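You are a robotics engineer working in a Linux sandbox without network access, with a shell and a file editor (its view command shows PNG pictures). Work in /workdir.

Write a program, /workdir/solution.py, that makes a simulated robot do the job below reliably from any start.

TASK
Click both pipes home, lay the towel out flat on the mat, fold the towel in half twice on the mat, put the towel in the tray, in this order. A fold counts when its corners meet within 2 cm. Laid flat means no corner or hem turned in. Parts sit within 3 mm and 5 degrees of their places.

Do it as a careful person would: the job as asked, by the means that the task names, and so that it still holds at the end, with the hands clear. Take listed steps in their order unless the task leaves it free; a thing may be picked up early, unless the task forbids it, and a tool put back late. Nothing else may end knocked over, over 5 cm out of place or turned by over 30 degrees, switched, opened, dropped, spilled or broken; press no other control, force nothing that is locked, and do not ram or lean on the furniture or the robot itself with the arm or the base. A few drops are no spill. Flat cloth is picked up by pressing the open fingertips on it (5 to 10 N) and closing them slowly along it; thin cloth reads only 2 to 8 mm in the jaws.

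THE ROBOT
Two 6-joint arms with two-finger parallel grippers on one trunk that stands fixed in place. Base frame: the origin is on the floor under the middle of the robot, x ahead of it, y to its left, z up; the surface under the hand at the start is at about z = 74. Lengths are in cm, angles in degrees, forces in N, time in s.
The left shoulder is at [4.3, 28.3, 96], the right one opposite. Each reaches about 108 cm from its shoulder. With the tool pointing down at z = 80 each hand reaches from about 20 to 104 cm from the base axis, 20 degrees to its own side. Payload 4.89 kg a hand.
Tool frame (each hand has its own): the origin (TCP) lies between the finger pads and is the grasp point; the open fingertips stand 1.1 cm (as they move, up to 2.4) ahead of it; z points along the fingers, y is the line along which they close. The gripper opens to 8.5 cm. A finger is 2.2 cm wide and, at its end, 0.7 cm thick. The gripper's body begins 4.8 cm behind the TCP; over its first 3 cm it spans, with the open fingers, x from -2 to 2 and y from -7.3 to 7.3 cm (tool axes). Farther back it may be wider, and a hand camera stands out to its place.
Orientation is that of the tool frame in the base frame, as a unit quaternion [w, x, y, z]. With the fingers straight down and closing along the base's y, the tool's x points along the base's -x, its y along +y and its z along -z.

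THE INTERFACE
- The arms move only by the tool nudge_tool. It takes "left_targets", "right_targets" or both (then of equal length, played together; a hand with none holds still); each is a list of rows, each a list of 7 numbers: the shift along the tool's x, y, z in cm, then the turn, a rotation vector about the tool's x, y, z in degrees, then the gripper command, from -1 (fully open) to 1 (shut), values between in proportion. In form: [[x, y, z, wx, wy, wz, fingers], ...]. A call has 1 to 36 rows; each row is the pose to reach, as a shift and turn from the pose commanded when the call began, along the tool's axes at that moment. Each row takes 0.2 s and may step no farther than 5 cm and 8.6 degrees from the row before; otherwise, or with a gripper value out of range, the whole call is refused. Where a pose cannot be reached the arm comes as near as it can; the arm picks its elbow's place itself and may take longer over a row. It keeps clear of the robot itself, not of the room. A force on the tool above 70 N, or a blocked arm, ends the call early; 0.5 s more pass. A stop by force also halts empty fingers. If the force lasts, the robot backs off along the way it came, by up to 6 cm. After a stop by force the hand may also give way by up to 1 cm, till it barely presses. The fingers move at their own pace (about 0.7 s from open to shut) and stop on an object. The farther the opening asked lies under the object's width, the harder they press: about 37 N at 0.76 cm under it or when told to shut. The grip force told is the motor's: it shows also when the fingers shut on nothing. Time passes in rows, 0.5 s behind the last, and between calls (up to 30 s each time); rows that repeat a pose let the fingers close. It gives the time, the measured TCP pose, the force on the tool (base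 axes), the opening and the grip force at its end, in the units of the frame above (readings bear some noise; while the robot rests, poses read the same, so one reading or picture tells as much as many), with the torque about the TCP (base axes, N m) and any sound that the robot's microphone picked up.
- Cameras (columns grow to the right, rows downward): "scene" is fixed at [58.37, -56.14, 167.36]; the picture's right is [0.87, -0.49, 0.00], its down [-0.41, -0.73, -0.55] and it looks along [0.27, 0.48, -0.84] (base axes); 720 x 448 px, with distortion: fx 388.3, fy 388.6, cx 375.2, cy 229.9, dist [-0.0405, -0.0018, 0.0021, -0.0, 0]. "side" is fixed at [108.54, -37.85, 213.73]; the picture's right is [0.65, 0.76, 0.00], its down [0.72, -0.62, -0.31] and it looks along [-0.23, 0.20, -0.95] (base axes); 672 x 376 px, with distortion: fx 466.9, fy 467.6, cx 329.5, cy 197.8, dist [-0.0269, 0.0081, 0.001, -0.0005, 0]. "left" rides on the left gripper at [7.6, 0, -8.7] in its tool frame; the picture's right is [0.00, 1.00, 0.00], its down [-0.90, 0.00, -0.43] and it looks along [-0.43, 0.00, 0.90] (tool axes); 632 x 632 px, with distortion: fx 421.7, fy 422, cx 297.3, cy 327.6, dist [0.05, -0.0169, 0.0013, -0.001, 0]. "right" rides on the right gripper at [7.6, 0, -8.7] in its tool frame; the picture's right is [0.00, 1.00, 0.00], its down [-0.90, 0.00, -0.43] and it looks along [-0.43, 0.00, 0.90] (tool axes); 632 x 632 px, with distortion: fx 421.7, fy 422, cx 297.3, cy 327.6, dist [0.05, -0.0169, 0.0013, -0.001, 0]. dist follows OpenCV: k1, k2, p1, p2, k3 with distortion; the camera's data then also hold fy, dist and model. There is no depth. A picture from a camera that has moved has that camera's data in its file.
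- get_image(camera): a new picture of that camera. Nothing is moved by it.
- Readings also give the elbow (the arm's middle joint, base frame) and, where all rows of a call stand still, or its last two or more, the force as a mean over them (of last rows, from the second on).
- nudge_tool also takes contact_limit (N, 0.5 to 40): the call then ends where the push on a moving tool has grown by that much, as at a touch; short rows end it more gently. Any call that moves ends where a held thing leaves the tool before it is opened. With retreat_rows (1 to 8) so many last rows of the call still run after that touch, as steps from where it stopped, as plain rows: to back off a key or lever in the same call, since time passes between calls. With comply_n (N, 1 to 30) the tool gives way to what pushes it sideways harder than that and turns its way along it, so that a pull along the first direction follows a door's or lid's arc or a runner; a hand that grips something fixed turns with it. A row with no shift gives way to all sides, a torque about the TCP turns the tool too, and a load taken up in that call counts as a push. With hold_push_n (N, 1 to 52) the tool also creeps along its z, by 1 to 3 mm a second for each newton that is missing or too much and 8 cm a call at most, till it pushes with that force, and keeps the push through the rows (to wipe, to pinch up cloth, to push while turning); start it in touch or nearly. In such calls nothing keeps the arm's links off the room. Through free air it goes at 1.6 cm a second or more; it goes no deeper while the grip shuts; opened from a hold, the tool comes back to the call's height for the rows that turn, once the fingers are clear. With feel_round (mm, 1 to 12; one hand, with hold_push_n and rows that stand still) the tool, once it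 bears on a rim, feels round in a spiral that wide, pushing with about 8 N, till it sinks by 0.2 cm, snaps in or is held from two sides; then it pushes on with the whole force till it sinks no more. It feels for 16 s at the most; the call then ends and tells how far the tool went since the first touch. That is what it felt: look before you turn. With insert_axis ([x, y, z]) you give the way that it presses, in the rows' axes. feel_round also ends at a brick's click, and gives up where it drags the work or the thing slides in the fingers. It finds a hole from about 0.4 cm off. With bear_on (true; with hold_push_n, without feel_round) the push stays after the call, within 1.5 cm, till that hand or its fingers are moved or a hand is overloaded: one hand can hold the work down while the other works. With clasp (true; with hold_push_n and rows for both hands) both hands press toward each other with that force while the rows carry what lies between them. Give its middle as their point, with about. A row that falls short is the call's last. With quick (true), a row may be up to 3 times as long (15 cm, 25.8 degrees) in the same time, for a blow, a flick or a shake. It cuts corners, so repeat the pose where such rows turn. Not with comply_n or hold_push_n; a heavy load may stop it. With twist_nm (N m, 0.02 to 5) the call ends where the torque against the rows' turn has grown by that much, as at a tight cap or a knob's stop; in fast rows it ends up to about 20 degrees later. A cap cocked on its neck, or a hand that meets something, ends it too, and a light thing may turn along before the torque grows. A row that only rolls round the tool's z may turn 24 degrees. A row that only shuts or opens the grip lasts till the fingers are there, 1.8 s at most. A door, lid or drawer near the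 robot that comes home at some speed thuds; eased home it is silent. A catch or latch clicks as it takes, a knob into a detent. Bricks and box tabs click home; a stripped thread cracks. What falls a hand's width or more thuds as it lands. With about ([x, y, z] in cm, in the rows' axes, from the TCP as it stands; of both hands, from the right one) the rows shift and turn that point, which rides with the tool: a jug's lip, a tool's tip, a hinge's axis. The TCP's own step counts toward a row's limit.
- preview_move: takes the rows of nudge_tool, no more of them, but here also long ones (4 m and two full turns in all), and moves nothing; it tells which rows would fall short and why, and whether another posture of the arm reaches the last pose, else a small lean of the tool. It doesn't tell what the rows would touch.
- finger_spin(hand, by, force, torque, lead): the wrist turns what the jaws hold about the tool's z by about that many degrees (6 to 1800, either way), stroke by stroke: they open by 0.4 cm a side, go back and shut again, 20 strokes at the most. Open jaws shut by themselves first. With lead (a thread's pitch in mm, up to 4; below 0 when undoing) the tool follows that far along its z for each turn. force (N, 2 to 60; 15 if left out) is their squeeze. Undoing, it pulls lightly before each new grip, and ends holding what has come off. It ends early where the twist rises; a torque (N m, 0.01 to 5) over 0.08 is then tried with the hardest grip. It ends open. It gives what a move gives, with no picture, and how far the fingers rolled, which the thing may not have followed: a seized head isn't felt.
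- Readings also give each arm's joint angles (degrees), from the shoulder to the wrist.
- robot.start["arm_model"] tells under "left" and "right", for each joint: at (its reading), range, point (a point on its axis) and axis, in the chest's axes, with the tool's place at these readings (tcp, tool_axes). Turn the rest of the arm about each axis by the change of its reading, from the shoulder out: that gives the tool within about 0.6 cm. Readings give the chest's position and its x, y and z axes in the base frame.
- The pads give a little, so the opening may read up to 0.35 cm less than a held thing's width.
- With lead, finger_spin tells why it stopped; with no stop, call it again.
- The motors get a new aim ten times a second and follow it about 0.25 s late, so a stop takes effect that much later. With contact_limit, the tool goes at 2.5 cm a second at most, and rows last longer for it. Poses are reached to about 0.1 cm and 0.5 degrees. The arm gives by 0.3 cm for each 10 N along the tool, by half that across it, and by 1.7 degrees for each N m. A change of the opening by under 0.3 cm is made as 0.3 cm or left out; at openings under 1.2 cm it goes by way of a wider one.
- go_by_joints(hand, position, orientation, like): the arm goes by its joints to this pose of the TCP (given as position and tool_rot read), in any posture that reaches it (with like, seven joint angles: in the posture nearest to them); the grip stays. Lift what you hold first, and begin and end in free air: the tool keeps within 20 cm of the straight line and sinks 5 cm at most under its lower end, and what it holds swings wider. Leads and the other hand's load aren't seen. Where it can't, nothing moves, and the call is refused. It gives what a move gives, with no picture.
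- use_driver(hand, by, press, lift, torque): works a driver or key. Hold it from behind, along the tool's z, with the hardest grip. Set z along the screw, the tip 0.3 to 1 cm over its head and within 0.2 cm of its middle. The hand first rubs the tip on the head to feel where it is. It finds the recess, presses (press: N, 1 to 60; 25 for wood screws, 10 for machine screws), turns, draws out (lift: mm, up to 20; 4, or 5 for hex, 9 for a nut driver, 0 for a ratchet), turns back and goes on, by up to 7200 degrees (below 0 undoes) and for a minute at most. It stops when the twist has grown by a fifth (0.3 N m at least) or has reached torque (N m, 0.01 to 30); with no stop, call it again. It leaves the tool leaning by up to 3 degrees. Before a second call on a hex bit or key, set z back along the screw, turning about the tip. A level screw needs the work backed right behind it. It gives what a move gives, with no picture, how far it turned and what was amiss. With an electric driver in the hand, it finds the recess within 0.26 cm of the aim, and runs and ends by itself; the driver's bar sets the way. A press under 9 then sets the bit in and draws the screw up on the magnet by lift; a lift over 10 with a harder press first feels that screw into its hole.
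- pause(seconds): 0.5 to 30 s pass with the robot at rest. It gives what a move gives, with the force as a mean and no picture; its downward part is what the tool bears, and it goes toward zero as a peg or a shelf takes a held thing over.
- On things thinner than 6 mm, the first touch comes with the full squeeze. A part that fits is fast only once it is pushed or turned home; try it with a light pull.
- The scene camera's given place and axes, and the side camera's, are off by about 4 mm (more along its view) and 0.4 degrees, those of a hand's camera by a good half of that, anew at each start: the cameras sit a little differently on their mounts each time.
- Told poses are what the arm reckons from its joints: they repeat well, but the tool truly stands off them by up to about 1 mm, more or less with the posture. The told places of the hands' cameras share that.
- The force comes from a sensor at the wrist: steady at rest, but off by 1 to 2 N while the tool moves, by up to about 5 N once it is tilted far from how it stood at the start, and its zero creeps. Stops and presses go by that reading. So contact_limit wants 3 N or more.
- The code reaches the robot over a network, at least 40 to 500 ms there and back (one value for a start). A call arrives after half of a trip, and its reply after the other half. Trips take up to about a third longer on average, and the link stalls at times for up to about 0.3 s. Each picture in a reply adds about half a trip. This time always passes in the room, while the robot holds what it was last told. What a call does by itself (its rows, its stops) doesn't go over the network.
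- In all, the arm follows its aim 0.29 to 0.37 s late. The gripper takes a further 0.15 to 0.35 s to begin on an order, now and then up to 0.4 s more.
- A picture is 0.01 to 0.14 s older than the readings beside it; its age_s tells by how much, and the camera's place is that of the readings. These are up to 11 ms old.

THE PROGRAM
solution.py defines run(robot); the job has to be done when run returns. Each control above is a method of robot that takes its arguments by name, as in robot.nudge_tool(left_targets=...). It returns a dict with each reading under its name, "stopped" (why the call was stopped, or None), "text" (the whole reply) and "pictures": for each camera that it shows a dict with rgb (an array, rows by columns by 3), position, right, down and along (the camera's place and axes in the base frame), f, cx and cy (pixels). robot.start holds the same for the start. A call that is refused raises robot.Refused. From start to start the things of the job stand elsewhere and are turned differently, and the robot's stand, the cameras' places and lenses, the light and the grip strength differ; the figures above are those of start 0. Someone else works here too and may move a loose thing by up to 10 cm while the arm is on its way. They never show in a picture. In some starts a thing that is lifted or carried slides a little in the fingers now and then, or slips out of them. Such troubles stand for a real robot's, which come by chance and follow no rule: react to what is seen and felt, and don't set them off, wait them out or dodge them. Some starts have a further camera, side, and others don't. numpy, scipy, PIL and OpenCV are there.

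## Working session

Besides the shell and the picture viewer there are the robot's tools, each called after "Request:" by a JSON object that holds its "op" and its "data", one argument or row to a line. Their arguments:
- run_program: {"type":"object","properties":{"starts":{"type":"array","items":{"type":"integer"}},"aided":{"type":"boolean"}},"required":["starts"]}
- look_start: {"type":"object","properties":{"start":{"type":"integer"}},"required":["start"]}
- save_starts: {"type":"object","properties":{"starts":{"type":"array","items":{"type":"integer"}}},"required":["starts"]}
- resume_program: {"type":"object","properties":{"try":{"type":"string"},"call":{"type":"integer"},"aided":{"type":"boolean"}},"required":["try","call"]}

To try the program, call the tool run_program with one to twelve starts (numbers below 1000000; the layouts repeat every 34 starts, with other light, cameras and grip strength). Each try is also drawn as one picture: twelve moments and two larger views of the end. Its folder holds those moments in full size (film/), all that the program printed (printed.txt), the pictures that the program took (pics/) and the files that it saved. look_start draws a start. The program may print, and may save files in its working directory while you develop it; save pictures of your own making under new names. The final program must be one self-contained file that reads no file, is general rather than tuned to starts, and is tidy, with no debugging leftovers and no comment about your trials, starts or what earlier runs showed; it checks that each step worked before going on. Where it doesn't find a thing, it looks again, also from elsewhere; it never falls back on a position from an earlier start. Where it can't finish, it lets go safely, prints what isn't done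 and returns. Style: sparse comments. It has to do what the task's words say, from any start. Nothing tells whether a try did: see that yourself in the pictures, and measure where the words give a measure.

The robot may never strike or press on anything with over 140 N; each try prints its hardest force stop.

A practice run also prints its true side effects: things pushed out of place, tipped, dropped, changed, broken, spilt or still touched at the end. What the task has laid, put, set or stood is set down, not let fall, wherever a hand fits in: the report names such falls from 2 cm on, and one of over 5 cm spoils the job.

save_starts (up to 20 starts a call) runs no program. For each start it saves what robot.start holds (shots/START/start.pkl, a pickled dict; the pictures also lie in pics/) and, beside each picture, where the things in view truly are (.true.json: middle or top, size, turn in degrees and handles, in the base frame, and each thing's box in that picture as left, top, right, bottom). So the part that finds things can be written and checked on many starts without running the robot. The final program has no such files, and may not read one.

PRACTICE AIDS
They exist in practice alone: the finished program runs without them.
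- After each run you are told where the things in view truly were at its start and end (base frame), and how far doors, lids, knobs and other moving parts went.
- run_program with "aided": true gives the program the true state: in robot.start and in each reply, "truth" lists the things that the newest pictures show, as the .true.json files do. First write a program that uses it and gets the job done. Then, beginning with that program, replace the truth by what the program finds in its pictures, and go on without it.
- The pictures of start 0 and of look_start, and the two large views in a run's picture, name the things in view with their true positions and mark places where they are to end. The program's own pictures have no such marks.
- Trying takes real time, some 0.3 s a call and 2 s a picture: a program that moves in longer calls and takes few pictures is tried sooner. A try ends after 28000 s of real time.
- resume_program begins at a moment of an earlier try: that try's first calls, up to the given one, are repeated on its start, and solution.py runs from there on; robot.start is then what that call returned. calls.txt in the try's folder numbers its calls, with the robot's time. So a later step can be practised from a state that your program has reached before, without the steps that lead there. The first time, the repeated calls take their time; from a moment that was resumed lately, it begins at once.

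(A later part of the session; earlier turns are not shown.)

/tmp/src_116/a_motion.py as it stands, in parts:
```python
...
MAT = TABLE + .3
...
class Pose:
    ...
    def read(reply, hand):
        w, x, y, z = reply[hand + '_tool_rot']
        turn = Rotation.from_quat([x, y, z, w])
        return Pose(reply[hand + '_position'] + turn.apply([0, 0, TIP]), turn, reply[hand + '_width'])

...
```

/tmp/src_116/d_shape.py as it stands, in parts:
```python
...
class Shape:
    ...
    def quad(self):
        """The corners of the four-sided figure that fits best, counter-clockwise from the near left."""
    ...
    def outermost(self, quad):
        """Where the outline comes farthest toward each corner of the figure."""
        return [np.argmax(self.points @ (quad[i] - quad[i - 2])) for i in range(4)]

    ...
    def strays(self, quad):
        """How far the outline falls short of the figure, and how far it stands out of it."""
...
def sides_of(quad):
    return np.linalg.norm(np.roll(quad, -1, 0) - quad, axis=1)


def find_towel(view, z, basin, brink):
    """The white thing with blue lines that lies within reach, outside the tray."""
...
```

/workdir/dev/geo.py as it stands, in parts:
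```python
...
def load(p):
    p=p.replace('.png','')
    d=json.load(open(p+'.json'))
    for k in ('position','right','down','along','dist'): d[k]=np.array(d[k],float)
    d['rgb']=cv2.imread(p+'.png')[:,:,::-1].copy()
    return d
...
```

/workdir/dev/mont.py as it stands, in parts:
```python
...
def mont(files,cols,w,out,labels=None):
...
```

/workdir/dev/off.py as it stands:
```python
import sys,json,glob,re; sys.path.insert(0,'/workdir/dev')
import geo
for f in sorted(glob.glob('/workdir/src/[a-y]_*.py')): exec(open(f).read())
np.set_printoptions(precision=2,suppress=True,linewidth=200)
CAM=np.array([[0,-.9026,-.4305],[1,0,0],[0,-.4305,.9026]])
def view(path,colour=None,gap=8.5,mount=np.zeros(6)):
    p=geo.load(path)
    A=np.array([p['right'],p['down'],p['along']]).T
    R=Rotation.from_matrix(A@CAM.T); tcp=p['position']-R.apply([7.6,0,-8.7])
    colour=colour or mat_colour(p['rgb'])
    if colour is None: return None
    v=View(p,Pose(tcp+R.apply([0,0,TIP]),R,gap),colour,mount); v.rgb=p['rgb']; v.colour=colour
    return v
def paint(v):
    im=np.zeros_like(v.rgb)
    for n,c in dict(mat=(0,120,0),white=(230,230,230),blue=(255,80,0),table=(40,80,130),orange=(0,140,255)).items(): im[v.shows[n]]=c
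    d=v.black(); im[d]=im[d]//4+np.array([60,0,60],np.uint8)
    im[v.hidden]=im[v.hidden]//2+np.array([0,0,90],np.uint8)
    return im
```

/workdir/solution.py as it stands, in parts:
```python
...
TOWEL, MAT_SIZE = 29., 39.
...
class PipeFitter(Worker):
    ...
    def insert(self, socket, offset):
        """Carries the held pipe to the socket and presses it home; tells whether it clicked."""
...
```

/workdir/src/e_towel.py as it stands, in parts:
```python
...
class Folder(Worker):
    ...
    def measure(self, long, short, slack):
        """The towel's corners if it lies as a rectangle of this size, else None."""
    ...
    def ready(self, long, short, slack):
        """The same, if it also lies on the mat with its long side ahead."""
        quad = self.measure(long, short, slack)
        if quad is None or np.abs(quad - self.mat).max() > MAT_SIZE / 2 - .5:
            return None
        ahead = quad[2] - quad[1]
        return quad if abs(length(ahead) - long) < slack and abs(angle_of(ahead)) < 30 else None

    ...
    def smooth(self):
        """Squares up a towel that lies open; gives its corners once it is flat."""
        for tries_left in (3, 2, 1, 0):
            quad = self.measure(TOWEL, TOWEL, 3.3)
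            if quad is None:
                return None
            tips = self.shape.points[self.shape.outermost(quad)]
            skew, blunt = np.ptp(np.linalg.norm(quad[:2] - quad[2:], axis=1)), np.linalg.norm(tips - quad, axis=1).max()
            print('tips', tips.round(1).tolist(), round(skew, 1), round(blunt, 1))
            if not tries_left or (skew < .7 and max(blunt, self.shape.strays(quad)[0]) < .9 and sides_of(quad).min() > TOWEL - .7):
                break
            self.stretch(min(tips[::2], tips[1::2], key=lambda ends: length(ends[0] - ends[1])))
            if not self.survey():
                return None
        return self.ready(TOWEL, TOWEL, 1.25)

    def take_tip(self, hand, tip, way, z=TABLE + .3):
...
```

View /tmp/m.png

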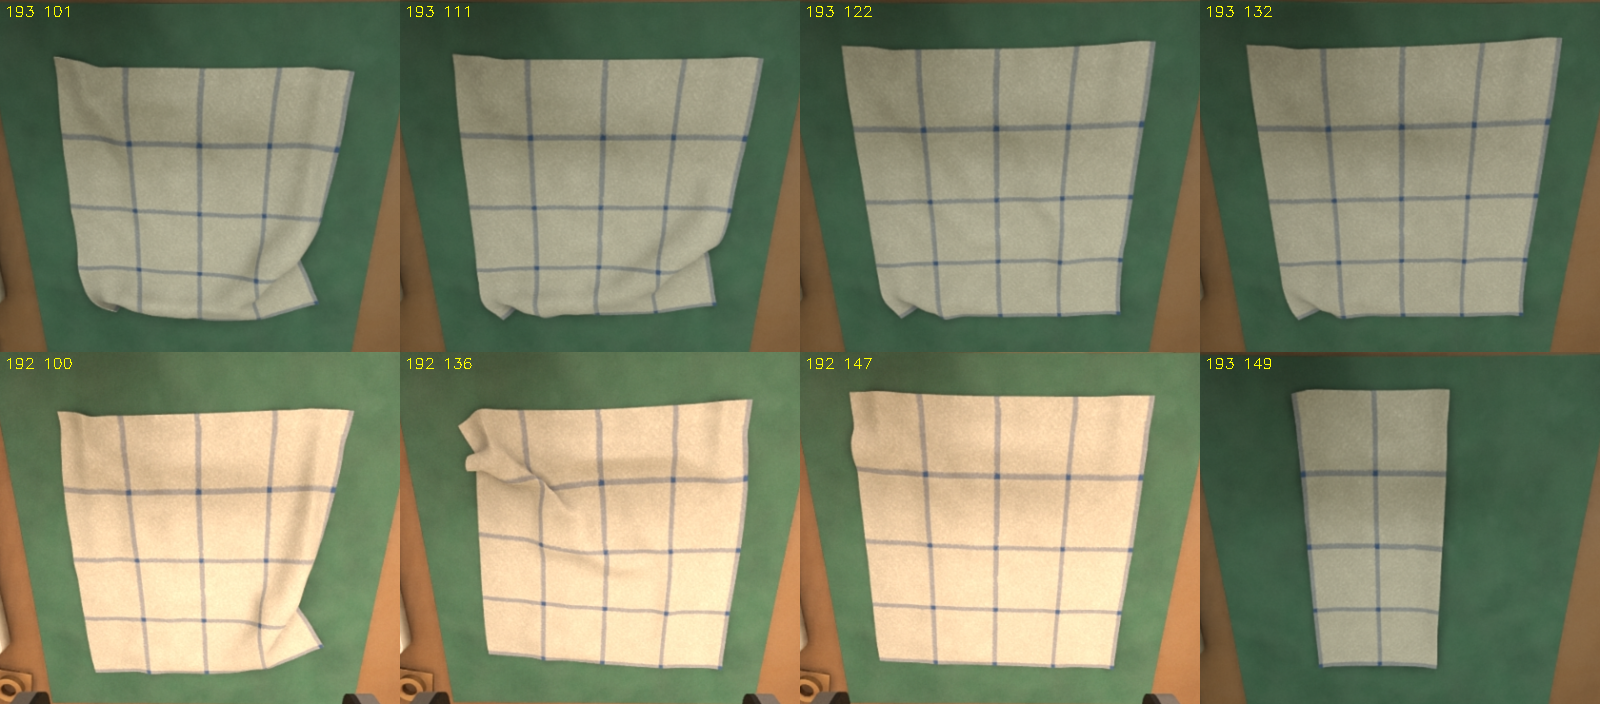

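```bash
cd /workdir; cat > /tmp/t.py <<'E'
import builtins
exec(open('/workdir/dev/off.py').read())
P=builtins.print
print=lambda *a,**k:None
import os
from multiprocessing import Pool
def one(d):
    L=[(f[:-4]+'png',json.load(open(f))['position']) for f in sorted(glob.glob(d+'/pics/*_right.json')) if 'true' not in f]
    ov=[f for f,p in L if 64<p[0]<69 and -3<p[1]<5 and p[2]>116]
    out=[]
    for f in ov[-8:]:
        v=view(f)
        s=v and find_towel(v,MAT+.2,(np.array([73.1,-32.8]),0.),None)
        if not s or s.area<700: continue
        q=s.quad(); tips=s.points[s.outermost(q)]
        skew,blunt=np.ptp(np.linalg.norm(q[:2]-q[2:],axis=1)),np.linalg.norm(tips-q,axis=1).max()
        out.append(f"{os.path.basename(f)[:3]}: sk{skew:.1f} bl{blunt:.2f} sh{s.strays(q)[0]:.2f} sd{sides_of(q).min():.1f} tp{sides_of(tips).min():.1f}")
    return d[-12:], len(out), out[-1:], out[:-1]
ds=sorted(glob.glob('/workdir/runs/11[06]_start*')+glob.glob('/workdir/runs/10[089]_start*'))
with Pool(8) as p:
    for r in p.map(one,ds): P(*r[:3], r[3] if r[1]>2 else '')
E
timeout 100 python3 /tmp/t.py
```

```text
100_start167 3 ['152: sk0.2 bl0.41 sh0.41 sd28.9 tp28.7'] ['105: sk0.0 bl2.20 sh0.99 sd26.3 tp26.1', '142: sk1.3 bl0.56 sh0.56 sd28.5 tp27.9']
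100_start168 2 ['121: sk0.6 bl0.49 sh0.47 sd28.9 tp28.7'] 
100_start169 2 ['113: sk0.2 bl0.51 sh0.47 sd29.1 tp29.0'] 
100_start170 2 ['114: sk0.1 bl0.48 sh0.46 sd29.0 tp28.9'] 
100_start171 2 ['115: sk0.6 bl0.63 sh0.50 sd28.6 tp28.5'] 
100_start172 2 ['113: sk0.1 bl0.57 sh0.40 sd29.2 tp28.8'] 
100_start173 2 ['115: sk0.3 bl0.48 sh0.40 sd28.9 tp28.9'] 
100_start174 1 ['284: sk0.1 bl1.55 sh1.49 sd29.2 tp27.2'] 
100_start175 0 [] 
100_start176 2 ['113: sk0.6 bl0.67 sh0.55 sd29.0 tp28.7'] 
100_start177 4 ['183: sk0.5 bl0.60 sh0.52 sd28.7 tp28.9'] ['100: sk2.4 bl1.73 sh1.73 sd23.2 tp21.3', '137: sk1.4 bl3.28 sh1.45 sd26.4 tp26.7', '147: sk1.6 bl2.36 sh1.24 sd26.4 tp27.8']
100_start178 2 ['113: sk0.1 bl0.54 sh0.37 sd28.9 tp29.1'] 
108_start147 2 ['066: sk0.1 bl0.63 sh0.60 sd29.0 tp28.7'] 
108_start151 2 ['065: sk0.1 bl0.64 sh0.48 sd29.0 tp28.7'] 
108_start155 3 ['076: sk0.1 bl0.45 sh0.44 sd29.3 tp29.1'] ['053: sk2.4 bl1.61 sh1.53 sd28.6 tp27.5', '065: sk1.1 bl0.43 sh0.40 sd29.0 tp28.7']
108_start157 0 [] 
108_start159 2 ['066: sk0.6 bl0.41 sh0.25 sd29.0 tp29.0'] 
108_start165 2 ['126: sk0.7 bl3.45 sh2.62 sd23.1 tp25.1'] 
108_start167 5 ['146: sk0.1 bl0.41 sh0.41 sd29.0 tp28.7'] ['053: sk0.1 bl2.75 sh1.51 sd26.4 tp26.1', '092: sk0.3 bl1.05 sh0.73 sd26.9 tp26.9', '125: sk1.3 bl1.62 sh1.09 sd26.8 tp26.6', '135: sk0.6 bl0.49 sh0.45 sd28.7 tp28.1']
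108_start171 2 ['065: sk0.4 bl0.51 sh0.37 sd29.0 tp28.6'] 
108_start172 2 ['064: sk0.2 bl0.49 sh0.48 sd29.2 tp29.1'] 
108_start174 2 ['065: sk0.3 bl0.43 sh0.38 sd29.0 tp28.8'] 
108_start175 2 ['062: sk0.2 bl0.44 sh0.42 sd29.2 tp29.0'] 
108_start177 2 ['064: sk0.2 bl0.58 sh0.43 sd28.7 tp28.7'] 
109_start147 2 ['066: sk0.2 bl0.48 sh0.42 sd28.9 tp28.9'] 
109_start151 2 ['066: sk0.4 bl0.50 sh0.47 sd29.2 tp28.9'] 
109_start155 3 ['077: sk0.2 bl0.41 sh0.40 sd28.9 tp28.8'] ['054: sk1.4 bl1.47 sh1.47 sd28.1 tp27.4', '066: sk1.0 bl0.82 sh0.82 sd28.6 tp28.0']
109_start157 1 ['068: sk0.7 bl0.91 sh0.71 sd28.1 tp28.3'] 
109_start159 2 ['066: sk0.4 bl0.91 sh0.50 sd28.7 tp28.6'] 
109_start165 2 ['066: sk0.1 bl0.66 sh0.44 sd28.7 tp28.8'] 
109_start167 2 ['065: sk0.0 bl0.39 sh0.37 sd29.0 tp28.7'] 
109_start171 3 ['075: sk0.1 bl0.60 sh0.53 sd28.8 tp28.6'] ['052: sk0.1 bl1.03 sh1.02 sd28.3 tp27.7', '064: sk0.5 bl0.93 sh0.93 sd28.5 tp28.2']
109_start172 1 ['058: sk0.5 bl0.80 sh0.79 sd25.4 tp24.7'] 
109_start174 2 ['065: sk0.1 bl1.24 sh0.82 sd28.3 tp27.7'] 
109_start175 1 ['051: sk0.6 bl0.76 sh0.76 sd28.0 tp27.1'] 
109_start177 2 ['064: sk0.3 bl0.71 sh0.54 sd29.0 tp28.2'] 
110_start179 5 ['633: sk1.1 bl1.32 sh1.07 sd28.8 tp27.2'] ['576: sk3.1 bl1.46 sh1.27 sd25.5 tp24.6', '606: sk1.1 bl1.05 sh0.98 sd27.1 tp26.2', '615: sk2.4 bl1.32 sh1.27 sd27.8 tp26.3', '624: sk0.9 bl1.35 sh1.01 sd28.7 tp27.0']
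110_start180 2 ['109: sk0.5 bl0.53 sh0.45 sd29.2 tp29.1'] 
110_start181 4 ['133: sk0.5 bl0.35 sh0.33 sd29.1 tp29.0'] ['102: sk1.2 bl0.79 sh0.77 sd28.0 tp28.1', '113: sk0.7 bl0.37 sh0.35 sd29.1 tp28.9', '123: sk1.4 bl0.40 sh0.38 sd28.9 tp28.8']
110_start182 2 ['114: sk0.3 bl0.47 sh0.46 sd29.1 tp28.9'] 
110_start183 0 [] 
110_start184 2 ['110: sk0.3 bl0.86 sh0.52 sd28.5 tp28.4'] 
110_start185 2 ['114: sk0.3 bl0.51 sh0.47 sd29.0 tp29.2'] 
110_start186 2 ['115: sk0.1 bl0.52 sh0.50 sd29.1 tp29.0'] 
110_start187 2 ['116: sk0.4 bl0.58 sh0.31 sd28.6 tp28.8'] 
110_start188 2 ['112: sk0.6 bl0.46 sh0.46 sd29.1 tp29.0'] 
110_start189 2 ['112: sk0.2 bl0.50 sh0.46 sd29.1 tp28.8'] 
110_start190 2 ['116: sk0.4 bl0.52 sh0.46 sd29.3 tp29.0'] 
116_start191 2 ['113: sk0.3 bl0.51 sh0.48 sd29.2 tp29.1'] 
116_start192 3 ['147: sk0.1 bl0.46 sh0.46 sd28.9 tp28.5'] ['100: sk2.2 bl4.62 sh1.68 sd25.2 tp25.0', '136: sk0.1 bl1.51 sh0.85 sd26.2 tp24.9']
116_start193 4 ['132: sk0.5 bl1.25 sh0.93 sd28.8 tp28.3'] ['101: sk0.5 bl3.82 sh2.32 sd26.6 tp25.1', '111: sk2.6 bl1.41 sh1.32 sd27.8 tp26.5', '122: sk0.1 bl1.80 sh1.47 sd28.8 tp27.7']
116_start194 2 ['114: sk0.3 bl0.53 sh0.42 sd29.0 tp28.9'] 
116_start195 3 ['122: sk0.0 bl0.41 sh0.34 sd29.0 tp28.8'] ['100: sk1.6 bl1.19 sh1.17 sd28.0 tp27.4', '111: sk0.8 bl0.64 sh0.49 sd29.0 tp28.6']
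116_start196 2 ['110: sk0.6 bl0.65 sh0.45 sd29.1 tp29.0'] 
116_start197 2 ['115: sk0.3 bl0.55 sh0.52 sd29.1 tp28.9'] 
116_start198 2 ['115: sk0.5 bl0.41 sh0.40 sd29.1 tp28.8'] 
116_start199 2 ['112: sk0.2 bl0.42 sh0.42 sd28.8 tp28.6'] 
116_start200 2 ['112: sk0.4 bl0.63 sh0.40 sd28.8 tp28.6'] 
116_start201 3 ['121: sk0.0 bl0.45 sh0.36 sd28.8 tp28.7'] ['100: sk1.1 bl1.07 sh0.90 sd27.6 tp27.6', '111: sk1.0 bl0.44 sh0.39 sd28.7 tp28.7']
116_start202 3 ['123: sk0.1 bl0.42 sh0.42 sd29.0 tp28.8'] ['102: sk0.7 bl2.31 sh1.43 sd26.7 tp26.7', '113: sk0.8 bl0.51 sh0.40 sd28.9 tp28.7']
```

```bash
cd /workdir; python3 - <<'E'
p='src/e_towel.py'; s=open(p).read()
old1='''        for tries_left in (3, 2, 1, 0):
            quad = self.measure(TOWEL, TOWEL, 3.3)'''
new1='''        for tries_left in (4, 3, 2, 1, 0):
            quad = self.measure(TOWEL, TOWEL, 3.3)'''
old2='''        return self.ready(TOWEL, TOWEL, 1.25)
'''
new2='''        return self.ready(TOWEL, TOWEL, 1.25) if blunt < (1 if len(self.tried) < 4 else 1.5) else None
'''
assert s.count(old1)==1 and s.count(old2)==1
open(p,'w').write(s.replace(old1,new1).replace(old2,new2))
E
python3 dev/final.py; diff /tmp/solution_116.py solution.py; cat src/f_main.py; grep -n '#' solution.py; python3 -m pyflakes solution.py 2>&1 | head
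```

```text
1416 lines; longest 145
1090c1090
<         for tries_left in (3, 2, 1, 0):
---
>         for tries_left in (4, 3, 2, 1, 0):
1101c1101
<         return self.ready(TOWEL, TOWEL, 1.25)
---
>         return self.ready(TOWEL, TOWEL, 1.25) if blunt < (1 if len(self.tried) < 4 else 1.5) else None


# ---------------------------------------------------------------- the job

def run(robot):
    arms = Arms(robot)
    eyes = Eyes(robot, arms)
    fitter, folder = PipeFitter(arms, eyes), Folder(arms, eyes)
    basin = None
    try:
        arms.lift_clear(100)
        arms.go('left', PARK['left'], rest=0)
        basin = fitter.run()
        folder.run(basin)
    except (GiveUp, robot.Refused) as reason:
        steps = {'click both pipes home': basin is not None, 'lay the towel out flat': folder.stage >= FLAT,
                 'fold it twice': folder.stage >= SQUARE, 'put it in the tray': False}
        say(f'Stopped: {reason}. Not done: {", ".join(step for step, done in steps.items() if not done)}.')
        if basin is not None:
            folder.put_down()
    arms.lift_clear(95)
30:# ---------------------------------------------------------------- geometry
127:# ---------------------------------------------------------------- arms
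215:# ---------------------------------------------------------------- pictures
217:# Colours as log(R/G), log(B/G), less the same for the mat.
465:# ---------------------------------------------------------------- pipes
603:# ---------------------------------------------------------------- the towel's outline
798:# ---------------------------------------------------------------- towel
828:    # ---- looking
880:    # ---- handling cloth
960:    # ---- laying out
1155:    # ---- folding
1298:    # ---- putting away
1340:        # The fingers end pointing outward, so that the pinched side unrolls flat when they open.
1362:    # ---- the steps in their order
1397:# ---------------------------------------------------------------- the job
python3.13: No module named pyflakes
```

Request:
{"op": "run_program", "data": {
  "starts": [193,203,204,205,206,207,208,209,210,211,212,213],
  "aided": false
}}

```text
start 193: the program ran to its end; ended at 301 s after 157 calls; force stops 0; side effects: none; picture: runs/117_start193/film.png
truly, at the start (base frame, cm): overflow pipe middle [96.9, -27.3, 76.6], turned 174.0 degrees; overflow pipe middle [96.2, -34.2, 76.6], turned 174.0 degrees; towel middle [77.6, 34.7, 75.7], its own corners [[74.4, 43.0, 74.1], [81.9, 38.4, 74.1], [79.9, 20.9, 74.5], [66.4, 36.3, 74.2]], 32% lying open; mat top [79.0, 1.7, 74.3], turned -90.0 degrees; wet tray top [73.1, -32.8, 74.4], turned -90.0 degrees; tray middle [76.0, -32.8, 75.4], turned -90.0 degrees; pipe holder middle [96.5, -30.8, 74.8], turned -96.0 degrees
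truly, at the end (base frame, cm): overflow pipe middle [86.9, -27.9, 76.4], turned 171.0 degrees; overflow pipe middle [86.9, -37.9, 76.4], turned 172.0 degrees; towel middle [73.6, -33.9, 74.8], its own corners [[79.6, -41.7, 74.7], [79.2, -42.0, 74.7], [78.9, -42.0, 74.9], [79.4, -41.8, 74.5]], 26% lying open; mat top [79.0, 1.7, 74.3], turned -90.0 degrees; wet tray top [73.1, -32.9, 74.4], turned -90.0 degrees; tray middle [75.9, -32.9, 75.4], turned -90.0 degrees; pipe holder middle [96.5, -30.8, 74.8], turned -96.0 degrees

start 203: the program ran to its end; ended at 339 s after 158 calls; force stops 0; side effects: none; picture: runs/117_start203/film.png
truly, at the start (base frame, cm): overflow pipe middle [94.6, -24.5, 76.6], turned -178.0 degrees; overflow pipe middle [94.8, -31.5, 76.6], turned -178.0 degrees; towel middle [77.6, 34.7, 75.7], its own corners [[74.4, 43.0, 74.1], [81.9, 38.4, 74.1], [79.9, 20.9, 74.5], [66.4, 36.3, 74.2]], 32% lying open; mat top [79.0, 1.7, 74.3], turned -90.0 degrees; wet tray top [73.1, -32.8, 74.4], turned -90.0 degrees; tray middle [76.0, -32.8, 75.4], turned -90.0 degrees; pipe holder middle [94.7, -28.0, 74.8], turned -88.0 degrees
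truly, at the end (base frame, cm): overflow pipe middle [87.1, -27.7, 76.4], turned -178.0 degrees; overflow pipe middle [87.1, -37.7, 76.4], turned -178.0 degrees; towel middle [72.9, -33.5, 74.9], its own corners [[78.7, -41.3, 74.6], [79.1, -41.1, 74.7], [78.7, -41.2, 74.9], [79.0, -41.0, 74.5]], 26% lying open; mat top [79.0, 1.7, 74.3], turned -90.0 degrees; wet tray top [73.3, -32.8, 74.4], turned -90.0 degrees; tray middle [76.1, -32.8, 75.4], turned -90.0 degrees; pipe holder middle [94.7, -28.0, 74.8], turned -88.0 degrees

start 204: the program ran to its end; ended at 288 s after 149 calls; force stops 0; side effects: none; picture: runs/117_start204/film.png
truly, at the start (base frame, cm): overflow pipe middle [94.2, -23.0, 76.6], turned 177.0 degrees; overflow pipe middle [93.8, -30.0, 76.6], turned 177.0 degrees; towel middle [77.6, 34.7, 75.7], its own corners [[74.4, 43.0, 74.1], [81.9, 38.4, 74.1], [79.9, 20.9, 74.5], [66.4, 36.3, 74.2]], 32% lying open; mat top [79.0, 1.7, 74.3], turned -90.0 degrees; wet tray top [73.1, -32.8, 74.4], turned -90.0 degrees; tray middle [76.0, -32.8, 75.4], turned -90.0 degrees; pipe holder middle [94.0, -26.5, 74.8], turned -93.0 degrees
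truly, at the end (base frame, cm): overflow pipe middle [86.9, -27.6, 76.4], turned 176.0 degrees; overflow pipe middle [87.0, -37.6, 76.4], turned 177.0 degrees; towel middle [73.4, -33.8, 74.9], its own corners [[79.4, -41.5, 74.6], [79.7, -41.5, 74.7], [79.4, -41.6, 74.8], [79.6, -41.3, 74.5]], 26% lying open; mat top [79.0, 1.7, 74.3], turned -90.0 degrees; wet tray top [73.1, -32.7, 74.4], turned -90.0 degrees; tray middle [75.9, -32.7, 75.4], turned -90.0 degrees; pipe holder middle [94.0, -26.5, 74.8], turned -93.0 degrees

start 205: the program ran to its end; ended at 293 s after 155 calls; force stops 0; side effects: none; picture: runs/117_start205/film.png
truly, at the start (base frame, cm): overflow pipe middle [95.8, -28.2, 76.6], turned 179.0 degrees; overflow pipe middle [95.7, -35.2, 76.6], turned 179.0 degrees; towel middle [77.6, 34.7, 75.7], its own corners [[74.4, 43.0, 74.1], [81.9, 38.4, 74.1], [79.9, 20.9, 74.5], [66.4, 36.3, 74.2]], 32% lying open; mat top [79.0, 1.7, 74.3], turned -90.0 degrees; wet tray top [73.1, -32.8, 74.4], turned -90.0 degrees; tray middle [76.0, -32.8, 75.4], turned -90.0 degrees
truly, at the end (base frame, cm): overflow pipe middle [87.1, -27.9, 76.4], turned 179.0 degrees; overflow pipe middle [87.0, -37.9, 76.4], turned 179.0 degrees; towel middle [73.4, -33.9, 74.9], its own corners [[78.8, -41.7, 74.7], [79.6, -41.6, 74.8], [79.1, -41.9, 74.9], [79.0, -41.7, 74.5]], 26% lying open; mat top [79.0, 1.7, 74.3], turned -90.0 degrees; wet tray top [73.2, -32.9, 74.4], turned -90.0 degrees; tray middle [76.0, -32.9, 75.4], turned -90.0 degrees; pipe holder middle [95.8, -31.7, 74.8], turned -91.0 degrees; leaflet middle [113.4, -21.5, 87.3], turned -99.0 degrees

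start 206: the program ran to its end; ended at 304 s after 157 calls; force stops 0; side effects: none; picture: runs/117_start206/film.png
truly, at the start (base frame, cm): overflow pipe middle [96.7, -25.8, 76.6], turned 174.0 degrees; overflow pipe middle [96.0, -32.8, 76.6], turned 174.0 degrees; towel middle [77.6, 34.7, 75.7], its own corners [[74.4, 43.0, 74.1], [81.9, 38.4, 74.1], [79.9, 20.9, 74.5], [66.4, 36.3, 74.2]], 32% lying open; mat top [79.0, 1.7, 74.3], turned -90.0 degrees; wet tray top [73.1, -32.8, 74.4], turned -90.0 degrees
truly, at the end (base frame, cm): overflow pipe middle [87.1, -27.8, 76.4], turned 169.0 degrees; overflow pipe middle [87.1, -37.8, 76.4], turned 174.0 degrees; towel middle [73.4, -34.0, 74.8], its own corners [[80.3, -41.2, 74.6], [79.8, -41.3, 74.8], [79.2, -41.3, 75.1], [80.2, -41.1, 74.5]], 26% lying open; mat top [79.0, 1.7, 74.3], turned -90.0 degrees; wet tray top [73.2, -32.8, 74.4], turned -90.0 degrees; tray middle [76.1, -32.8, 75.4], turned -90.0 degrees; pipe holder middle [96.3, -29.3, 74.8], turned -96.0 degrees

start 207: the program ran to its end; ended at 313 s after 150 calls; force stops 0; side effects: none; picture: runs/117_start207/film.png
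truly, at the start (base frame, cm): overflow pipe middle [97.4, -27.2, 76.6], turned 170.0 degrees; overflow pipe middle [96.2, -34.1, 76.6], turned 170.0 degrees; towel middle [77.6, 34.7, 75.7], its own corners [[74.4, 43.0, 74.1], [81.9, 38.4, 74.1], [79.9, 20.9, 74.5], [66.4, 36.3, 74.2]], 32% lying open; mat top [79.0, 1.7, 74.3], turned -90.0 degrees; wet tray top [73.1, -32.8, 74.4], turned -90.0 degrees; tray middle [76.0, -32.8, 75.4], turned -90.0 degrees
truly, at the end (base frame, cm): overflow pipe middle [87.1, -27.8, 76.4], turned 170.0 degrees; overflow pipe middle [87.1, -37.8, 76.4], turned 170.0 degrees; towel middle [73.6, -33.7, 74.9], its own corners [[79.3, -41.5, 74.5], [79.6, -41.6, 74.7], [79.1, -41.5, 74.9], [79.8, -41.2, 74.5]], 26% lying open; mat top [79.0, 1.7, 74.3], turned -90.0 degrees; wet tray top [73.2, -32.8, 74.4], turned -90.0 degrees; tray middle [76.1, -32.8, 75.4], turned -90.0 degrees; pipe holder middle [96.8, -30.6, 74.8], turned -100.0 degrees; leaflet middle [111.8, -33.5, 87.3], turned -91.0 degrees

start 208: the program ran to its end; ended at 288 s after 161 calls; force stops 0; side effects: none; picture: runs/117_start208/film.png
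truly, at the start (base frame, cm): overflow pipe middle [94.6, -25.7, 76.6], turned 178.0 degrees; overflow pipe middle [94.4, -32.7, 76.6], turned 178.0 degrees; towel middle [77.6, 34.7, 75.7], its own corners [[74.4, 43.0, 74.1], [81.9, 38.4, 74.1], [79.9, 20.9, 74.5], [66.4, 36.3, 74.2]], 32% lying open; mat top [79.0, 1.7, 74.3], turned -90.0 degrees; wet tray top [73.1, -32.8, 74.4], turned -90.0 degrees
truly, at the end (base frame, cm): overflow pipe middle [87.1, -27.7, 76.4], turned 178.0 degrees; overflow pipe middle [87.1, -37.7, 76.4], turned 178.0 degrees; towel middle [73.6, -33.9, 74.8], its own corners [[80.0, -41.5, 74.6], [79.9, -41.4, 74.8], [79.5, -41.5, 75.0], [80.2, -41.3, 74.6]], 26% lying open; mat top [79.0, 1.7, 74.3], turned -90.0 degrees; wet tray top [73.2, -32.8, 74.4], turned -90.0 degrees; tray middle [76.1, -32.8, 75.4], turned -90.0 degrees; pipe holder middle [94.5, -29.2, 74.8], turned -92.0 degrees

start 209: the program ran to its end; ended at 348 s after 151 calls; force stops 0; side effects: none; picture: runs/117_start209/film.png
truly, at the start (base frame, cm): overflow pipe middle [94.8, -26.8, 76.6], turned 176.0 degrees; overflow pipe middle [94.3, -33.8, 76.6], turned 176.0 degrees; towel middle [77.6, 34.7, 75.7], its own corners [[74.4, 43.0, 74.1], [81.9, 38.4, 74.1], [79.9, 20.9, 74.5], [66.4, 36.3, 74.2]], 32% lying open; mat top [79.0, 1.7, 74.3], turned -90.0 degrees; wet tray top [73.1, -32.8, 74.4], turned -90.0 degrees
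truly, at the end (base frame, cm): overflow pipe middle [86.9, -27.8, 76.4], turned 176.0 degrees; overflow pipe middle [86.9, -37.8, 76.4], turned 176.0 degrees; towel middle [73.1, -33.4, 74.9], its own corners [[78.0, -41.2, 74.5], [79.2, -41.4, 74.5], [78.9, -41.6, 74.6], [78.2, -41.0, 74.5]], 26% lying open; mat top [79.0, 1.7, 74.3], turned -90.0 degrees; wet tray top [73.1, -32.8, 74.4], turned -90.0 degrees; tray middle [75.9, -32.8, 75.4], turned -90.0 degrees; pipe holder middle [94.6, -30.3, 74.8], turned -94.0 degrees

start 210: the program ran to its end; ended at 404 s after 180 calls; force stops 0; side effects: none; picture: runs/117_start210/film.png
truly, at the start (base frame, cm): overflow pipe middle [95.6, -23.8, 76.6], turned 175.0 degrees; overflow pipe middle [95.0, -30.8, 76.6], turned 175.0 degrees; towel middle [77.6, 34.7, 75.7], its own corners [[74.4, 43.0, 74.1], [81.9, 38.4, 74.1], [79.9, 20.9, 74.5], [66.4, 36.3, 74.2]], 32% lying open; mat top [79.0, 1.7, 74.3], turned -90.0 degrees; wet tray top [73.1, -32.8, 74.4], turned -90.0 degrees
truly, at the end (base frame, cm): overflow pipe middle [87.2, -28.0, 76.4], turned 174.0 degrees; overflow pipe middle [87.1, -38.0, 76.4], turned 174.0 degrees; towel middle [73.5, -33.9, 74.9], its own corners [[79.0, -41.8, 74.7], [79.8, -41.4, 75.0], [79.2, -41.7, 75.2], [79.1, -41.9, 74.5]], 26% lying open; mat top [79.0, 1.7, 74.3], turned -90.0 degrees; wet tray top [73.3, -32.9, 74.4], turned -90.0 degrees; tray middle [76.1, -33.0, 75.4], turned -90.0 degrees; pipe holder middle [95.3, -27.3, 74.8], turned -95.0 degrees; leaflet middle [112.0, -27.6, 87.3], turned -97.0 degrees

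start 211: the program ran to its end; ended at 339 s after 150 calls; force stops 0; side effects: none; picture: runs/117_start211/film.png
truly, at the start (base frame, cm): overflow pipe middle [95.0, -28.1, 76.6], turned 178.0 degrees; overflow pipe middle [94.8, -35.1, 76.6], turned 178.0 degrees; towel middle [77.6, 34.7, 75.7], its own corners [[74.4, 43.0, 74.1], [81.9, 38.4, 74.1], [79.9, 20.9, 74.5], [66.4, 36.3, 74.2]], 32% lying open; mat top [79.0, 1.7, 74.3], turned -90.0 degrees; wet tray top [73.1, -32.8, 74.4], turned -90.0 degrees; tray middle [76.0, -32.8, 75.4], turned -90.0 degrees; pipe holder middle [94.9, -31.6, 74.8], turned -92.0 degrees
truly, at the end (base frame, cm): overflow pipe middle [86.8, -27.6, 76.4], turned 178.0 degrees; overflow pipe middle [86.8, -37.6, 76.4], turned 178.0 degrees; towel middle [73.2, -33.9, 74.8], its own corners [[79.5, -41.4, 74.7], [79.7, -41.3, 74.8], [79.3, -41.4, 75.1], [79.5, -41.5, 74.5]], 25% lying open; mat top [79.0, 1.7, 74.3], turned -90.0 degrees; wet tray top [73.0, -32.6, 74.4], turned -90.0 degrees; tray middle [75.8, -32.6, 75.4], turned -90.0 degrees; pipe holder middle [94.9, -31.6, 74.8], turned -92.0 degrees

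start 212: the program ran to its end; ended at 286 s after 149 calls; force stops 0; side effects: none; picture: runs/117_start212/film.png
truly, at the start (base frame, cm): overflow pipe middle [95.0, -24.4, 76.6], turned 175.0 degrees; overflow pipe middle [94.4, -31.3, 76.6], turned 175.0 degrees; towel middle [77.6, 34.7, 75.7], its own corners [[74.4, 43.0, 74.1], [81.9, 38.4, 74.1], [79.9, 20.9, 74.5], [66.4, 36.3, 74.2]], 32% lying open; mat top [79.0, 1.7, 74.3], turned -90.0 degrees; wet tray top [73.1, -32.8, 74.4], turned -90.0 degrees; tray middle [76.0, -32.8, 75.4], turned -90.0 degrees
truly, at the end (base frame, cm): overflow pipe middle [86.6, -27.7, 76.4], turned 174.0 degrees; overflow pipe middle [86.6, -37.7, 76.4], turned 174.0 degrees; towel middle [73.5, -33.7, 74.8], its own corners [[79.4, -41.3, 74.9], [79.3, -41.3, 75.0], [78.7, -41.5, 75.1], [79.5, -41.6, 74.5]], 26% lying open; mat top [79.0, 1.7, 74.3], turned -90.0 degrees; wet tray top [72.7, -32.6, 74.4], turned -90.0 degrees; tray middle [75.6, -32.6, 75.4], turned -90.0 degrees; pipe holder middle [94.7, -28.0, 74.8], turned -95.0 degrees; leaflet middle [110.2, -32.2, 87.3], turned -92.0 degrees

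start 213: the program ran to its end; ended at 392 s after 207 calls; force stops 0; side effects: none; picture: runs/117_start213/film.png
truly, at the start (base frame, cm): overflow pipe middle [95.0, -27.8, 76.6], turned -165.0 degrees; overflow pipe middle [96.7, -34.6, 76.6], turned -165.0 degrees; towel middle [77.6, 34.7, 75.7], its own corners [[74.4, 43.0, 74.1], [81.9, 38.4, 74.1], [79.9, 20.9, 74.5], [66.4, 36.3, 74.2]], 32% lying open; mat top [79.0, 1.7, 74.3], turned -90.0 degrees; wet tray top [73.1, -32.8, 74.4], turned -90.0 degrees; tray middle [76.0, -32.8, 75.4], turned -90.0 degrees; pipe holder middle [95.8, -31.2, 74.8], turned -75.0 degrees
truly, at the end (base frame, cm): overflow pipe middle [87.1, -28.0, 76.4], turned -166.0 degrees; overflow pipe middle [87.1, -38.0, 76.4], turned -166.0 degrees; towel middle [73.1, -34.2, 74.9], its own corners [[78.8, -41.9, 74.6], [79.7, -42.1, 74.7], [78.9, -42.0, 75.0], [78.6, -41.5, 74.5]], 26% lying open; mat top [79.0, 1.7, 74.3], turned -90.0 degrees; wet tray top [73.2, -32.9, 74.4], turned -90.0 degrees; tray middle [76.1, -32.9, 75.4], turned -90.0 degrees; pipe holder middle [95.8, -31.2, 74.8], turned -75.0 degrees
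```

```bash
cd /workdir; cp solution.py /tmp/solution_117.py; wc -c runs/117_*/printed.txt | tail -1; python3 - <<'E'
import numpy as np, json,glob,os,sys,cv2
from itertools import combinations
sys.path.insert(0,'dev'); from mont import mont
C={193:[[79.6,-41.7,74.7],[79.2,-42.0,74.7],[78.9,-42.0,74.9],[79.4,-41.8,74.5]],
203:[[78.7,-41.3,74.6],[79.1,-41.1,74.7],[78.7,-41.2,74.9],[79.0,-41.0,74.5]],
204:[[79.4,-41.5,74.6],[79.7,-41.5,74.7],[79.4,-41.6,74.8],[79.6,-41.3,74.5]],
205:[[78.8,-41.7,74.7],[79.6,-41.6,74.8],[79.1,-41.9,74.9],[79.0,-41.7,74.5]],
206:[[80.3,-41.2,74.6],[79.8,-41.3,74.8],[79.2,-41.3,75.1],[80.2,-41.1,74.5]],
207:[[79.3,-41.5,74.5],[79.6,-41.6,74.7],[79.1,-41.5,74.9],[79.8,-41.2,74.5]],
208:[[80.0,-41.5,74.6],[79.9,-41.4,74.8],[79.5,-41.5,75.0],[80.2,-41.3,74.6]],
209:[[78.0,-41.2,74.5],[79.2,-41.4,74.5],[78.9,-41.6,74.6],[78.2,-41.0,74.5]],
210:[[79.0,-41.8,74.7],[79.8,-41.4,75.0],[79.2,-41.7,75.2],[79.1,-41.9,74.5]],
211:[[79.5,-41.4,74.7],[79.7,-41.3,74.8],[79.3,-41.4,75.1],[79.5,-41.5,74.5]],
212:[[79.4,-41.3,74.9],[79.3,-41.3,75.0],[78.7,-41.5,75.1],[79.5,-41.6,74.5]],
213:[[78.8,-41.9,74.6],[79.7,-42.1,74.7],[78.9,-42.0,75.0],[78.6,-41.5,74.5]]}
flat,strip,sq,end,lab,extra,el=[],[],[],[],[],[],[]
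for s,c in C.items():
    A=[(f[:-4]+'png',json.load(open(f))['position']) for f in sorted(glob.glob(f'/workdir/runs/117_start{s}/pics/*.json')) if 'true' not in f and '/000_' not in f]
    L=[(f,p) for f,p in A if 'right' in f]
    ov=[f for f,p in L if 64<p[0]<69 and -3<p[1]<5 and p[2]>116]
    print(s, round(max(np.linalg.norm(np.subtract(a,b)) for a,b in combinations(c,2)),2), len(ov), len(A),
      ' '.join(f"{os.path.basename(f)[:3]}{os.path.basename(f)[4]}({p[0]:.0f},{p[1]:.0f},{p[2]:.0f})" for f,p in A) if s in (210,213,208) else '')
    flat.append(ov[-4]); strip.append(ov[-3]); sq.append(ov[-1]); lab.append(s)
    end.append([f for f,p in L if 63<p[0]<68 and -36<p[1]<-31 and 110<p[2]<114][-1])
    if s in (210,213): extra+=ov[:-4]; el+=[f'{s} {os.path.basename(f)[:3]}' for f in ov[:-4]]
crop=lambda f:cv2.imread(f)[30:400,90:510]
mont([crop(f) for f in flat],4,400,'/tmp/flat.png',lab)
mont([crop(f) for f in strip]+[crop(f) for f in sq]+[cv2.imread(f)[40:410,100:520] for f in end],6,270,'/tmp/sq.png',lab*3)
mont([crop(f) for f in extra],4,400,'/tmp/m.png',el)
E
```

```text
0 total
193 0.79 6 31 
203 0.54 6 31 
204 0.47 5 30 
205 0.81 5 32 
206 1.21 5 33 
207 0.86 5 30 
208 0.83 6 32 005r(66,-22,115) 007r(85,-26,100) 009r(82,-31,105) 012r(85,-36,100) 015r(86,-26,93) 022r(82,-28,93) 032r(66,-22,115) 035r(86,-33,93) 041r(82,-37,93) 051r(66,-22,115) 054l(67,0,119) 056l(66,29,115) 060r(75,16,91) 069l(64,33,93) 080l(64,33,93) 101r(67,2,119) 112r(67,2,119) 122r(67,2,119) 125r(77,-19,91) 139r(67,2,119) 142r(63,2,111) 144r(64,-0,95) 153r(67,2,119) 160r(71,-15,95) 162r(84,-16,85) 167r(67,2,119) 169r(65,-33,112) 172r(73,-6,94) 181r(68,-25,103) 191r(65,-33,112) 193r(65,-21,112) 195r(65,-45,112)
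209 1.22 5 31 
210 0.99 6 34 005r(66,-22,115) 007r(86,-25,100) 010r(84,-30,105) 012r(86,-36,100) 015r(88,-24,92) 021r(82,-28,93) 031r(66,-22,115) 034r(87,-31,93) 041r(82,-38,93) 052r(66,-22,115) 054l(67,-0,119) 057l(66,29,115) 061r(75,16,91) 070l(64,33,93) 081l(64,33,93) 102r(67,2,119) 105l(62,13,93) 114r(61,-10,93) 116r(66,-6,93) 138r(67,1,119) 149r(67,2,119) 151r(74,-20,92) 165r(67,2,119) 167r(63,2,111) 169r(64,-1,96) 178r(67,2,119) 185r(72,-16,95) 187r(85,-16,85) 192r(67,2,119) 194r(66,-33,112) 196r(74,-7,93) 205r(68,-26,103) 215r(66,-34,112) 217r(66,-22,112)
211 0.64 5 31 
212 1.0 5 30 
213 1.27 7 39 005r(67,-22,115) 007r(86,-27,100) 010r(84,-32,105) 012r(86,-38,100) 015r(88,-28,93) 021r(82,-28,93) 031r(67,-22,115) 034r(89,-35,92) 041r(82,-38,93) 052r(66,-22,115) 054l(67,-0,119) 057l(66,29,115) 061r(75,16,91) 069l(64,33,93) 080l(64,33,93) 101r(67,2,119) 105l(61,12,93) 113l(61,15,93) 121l(60,13,93) 123l(59,14,93) 131r(60,-10,93) 133r(58,-9,93) 154r(67,2,119) 164r(67,2,119) 174r(67,2,119) 177r(79,-16,91) 190r(67,1,119) 193r(63,1,111) 195r(64,-1,95) 203r(67,2,119) 210r(72,-16,95) 212r(86,-16,85) 217r(67,2,119) 219r(66,-33,112) 221r(75,-7,93) 230r(68,-25,103) 240r(66,-33,112) 242r(66,-21,112) 244r(66,-45,112)
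```

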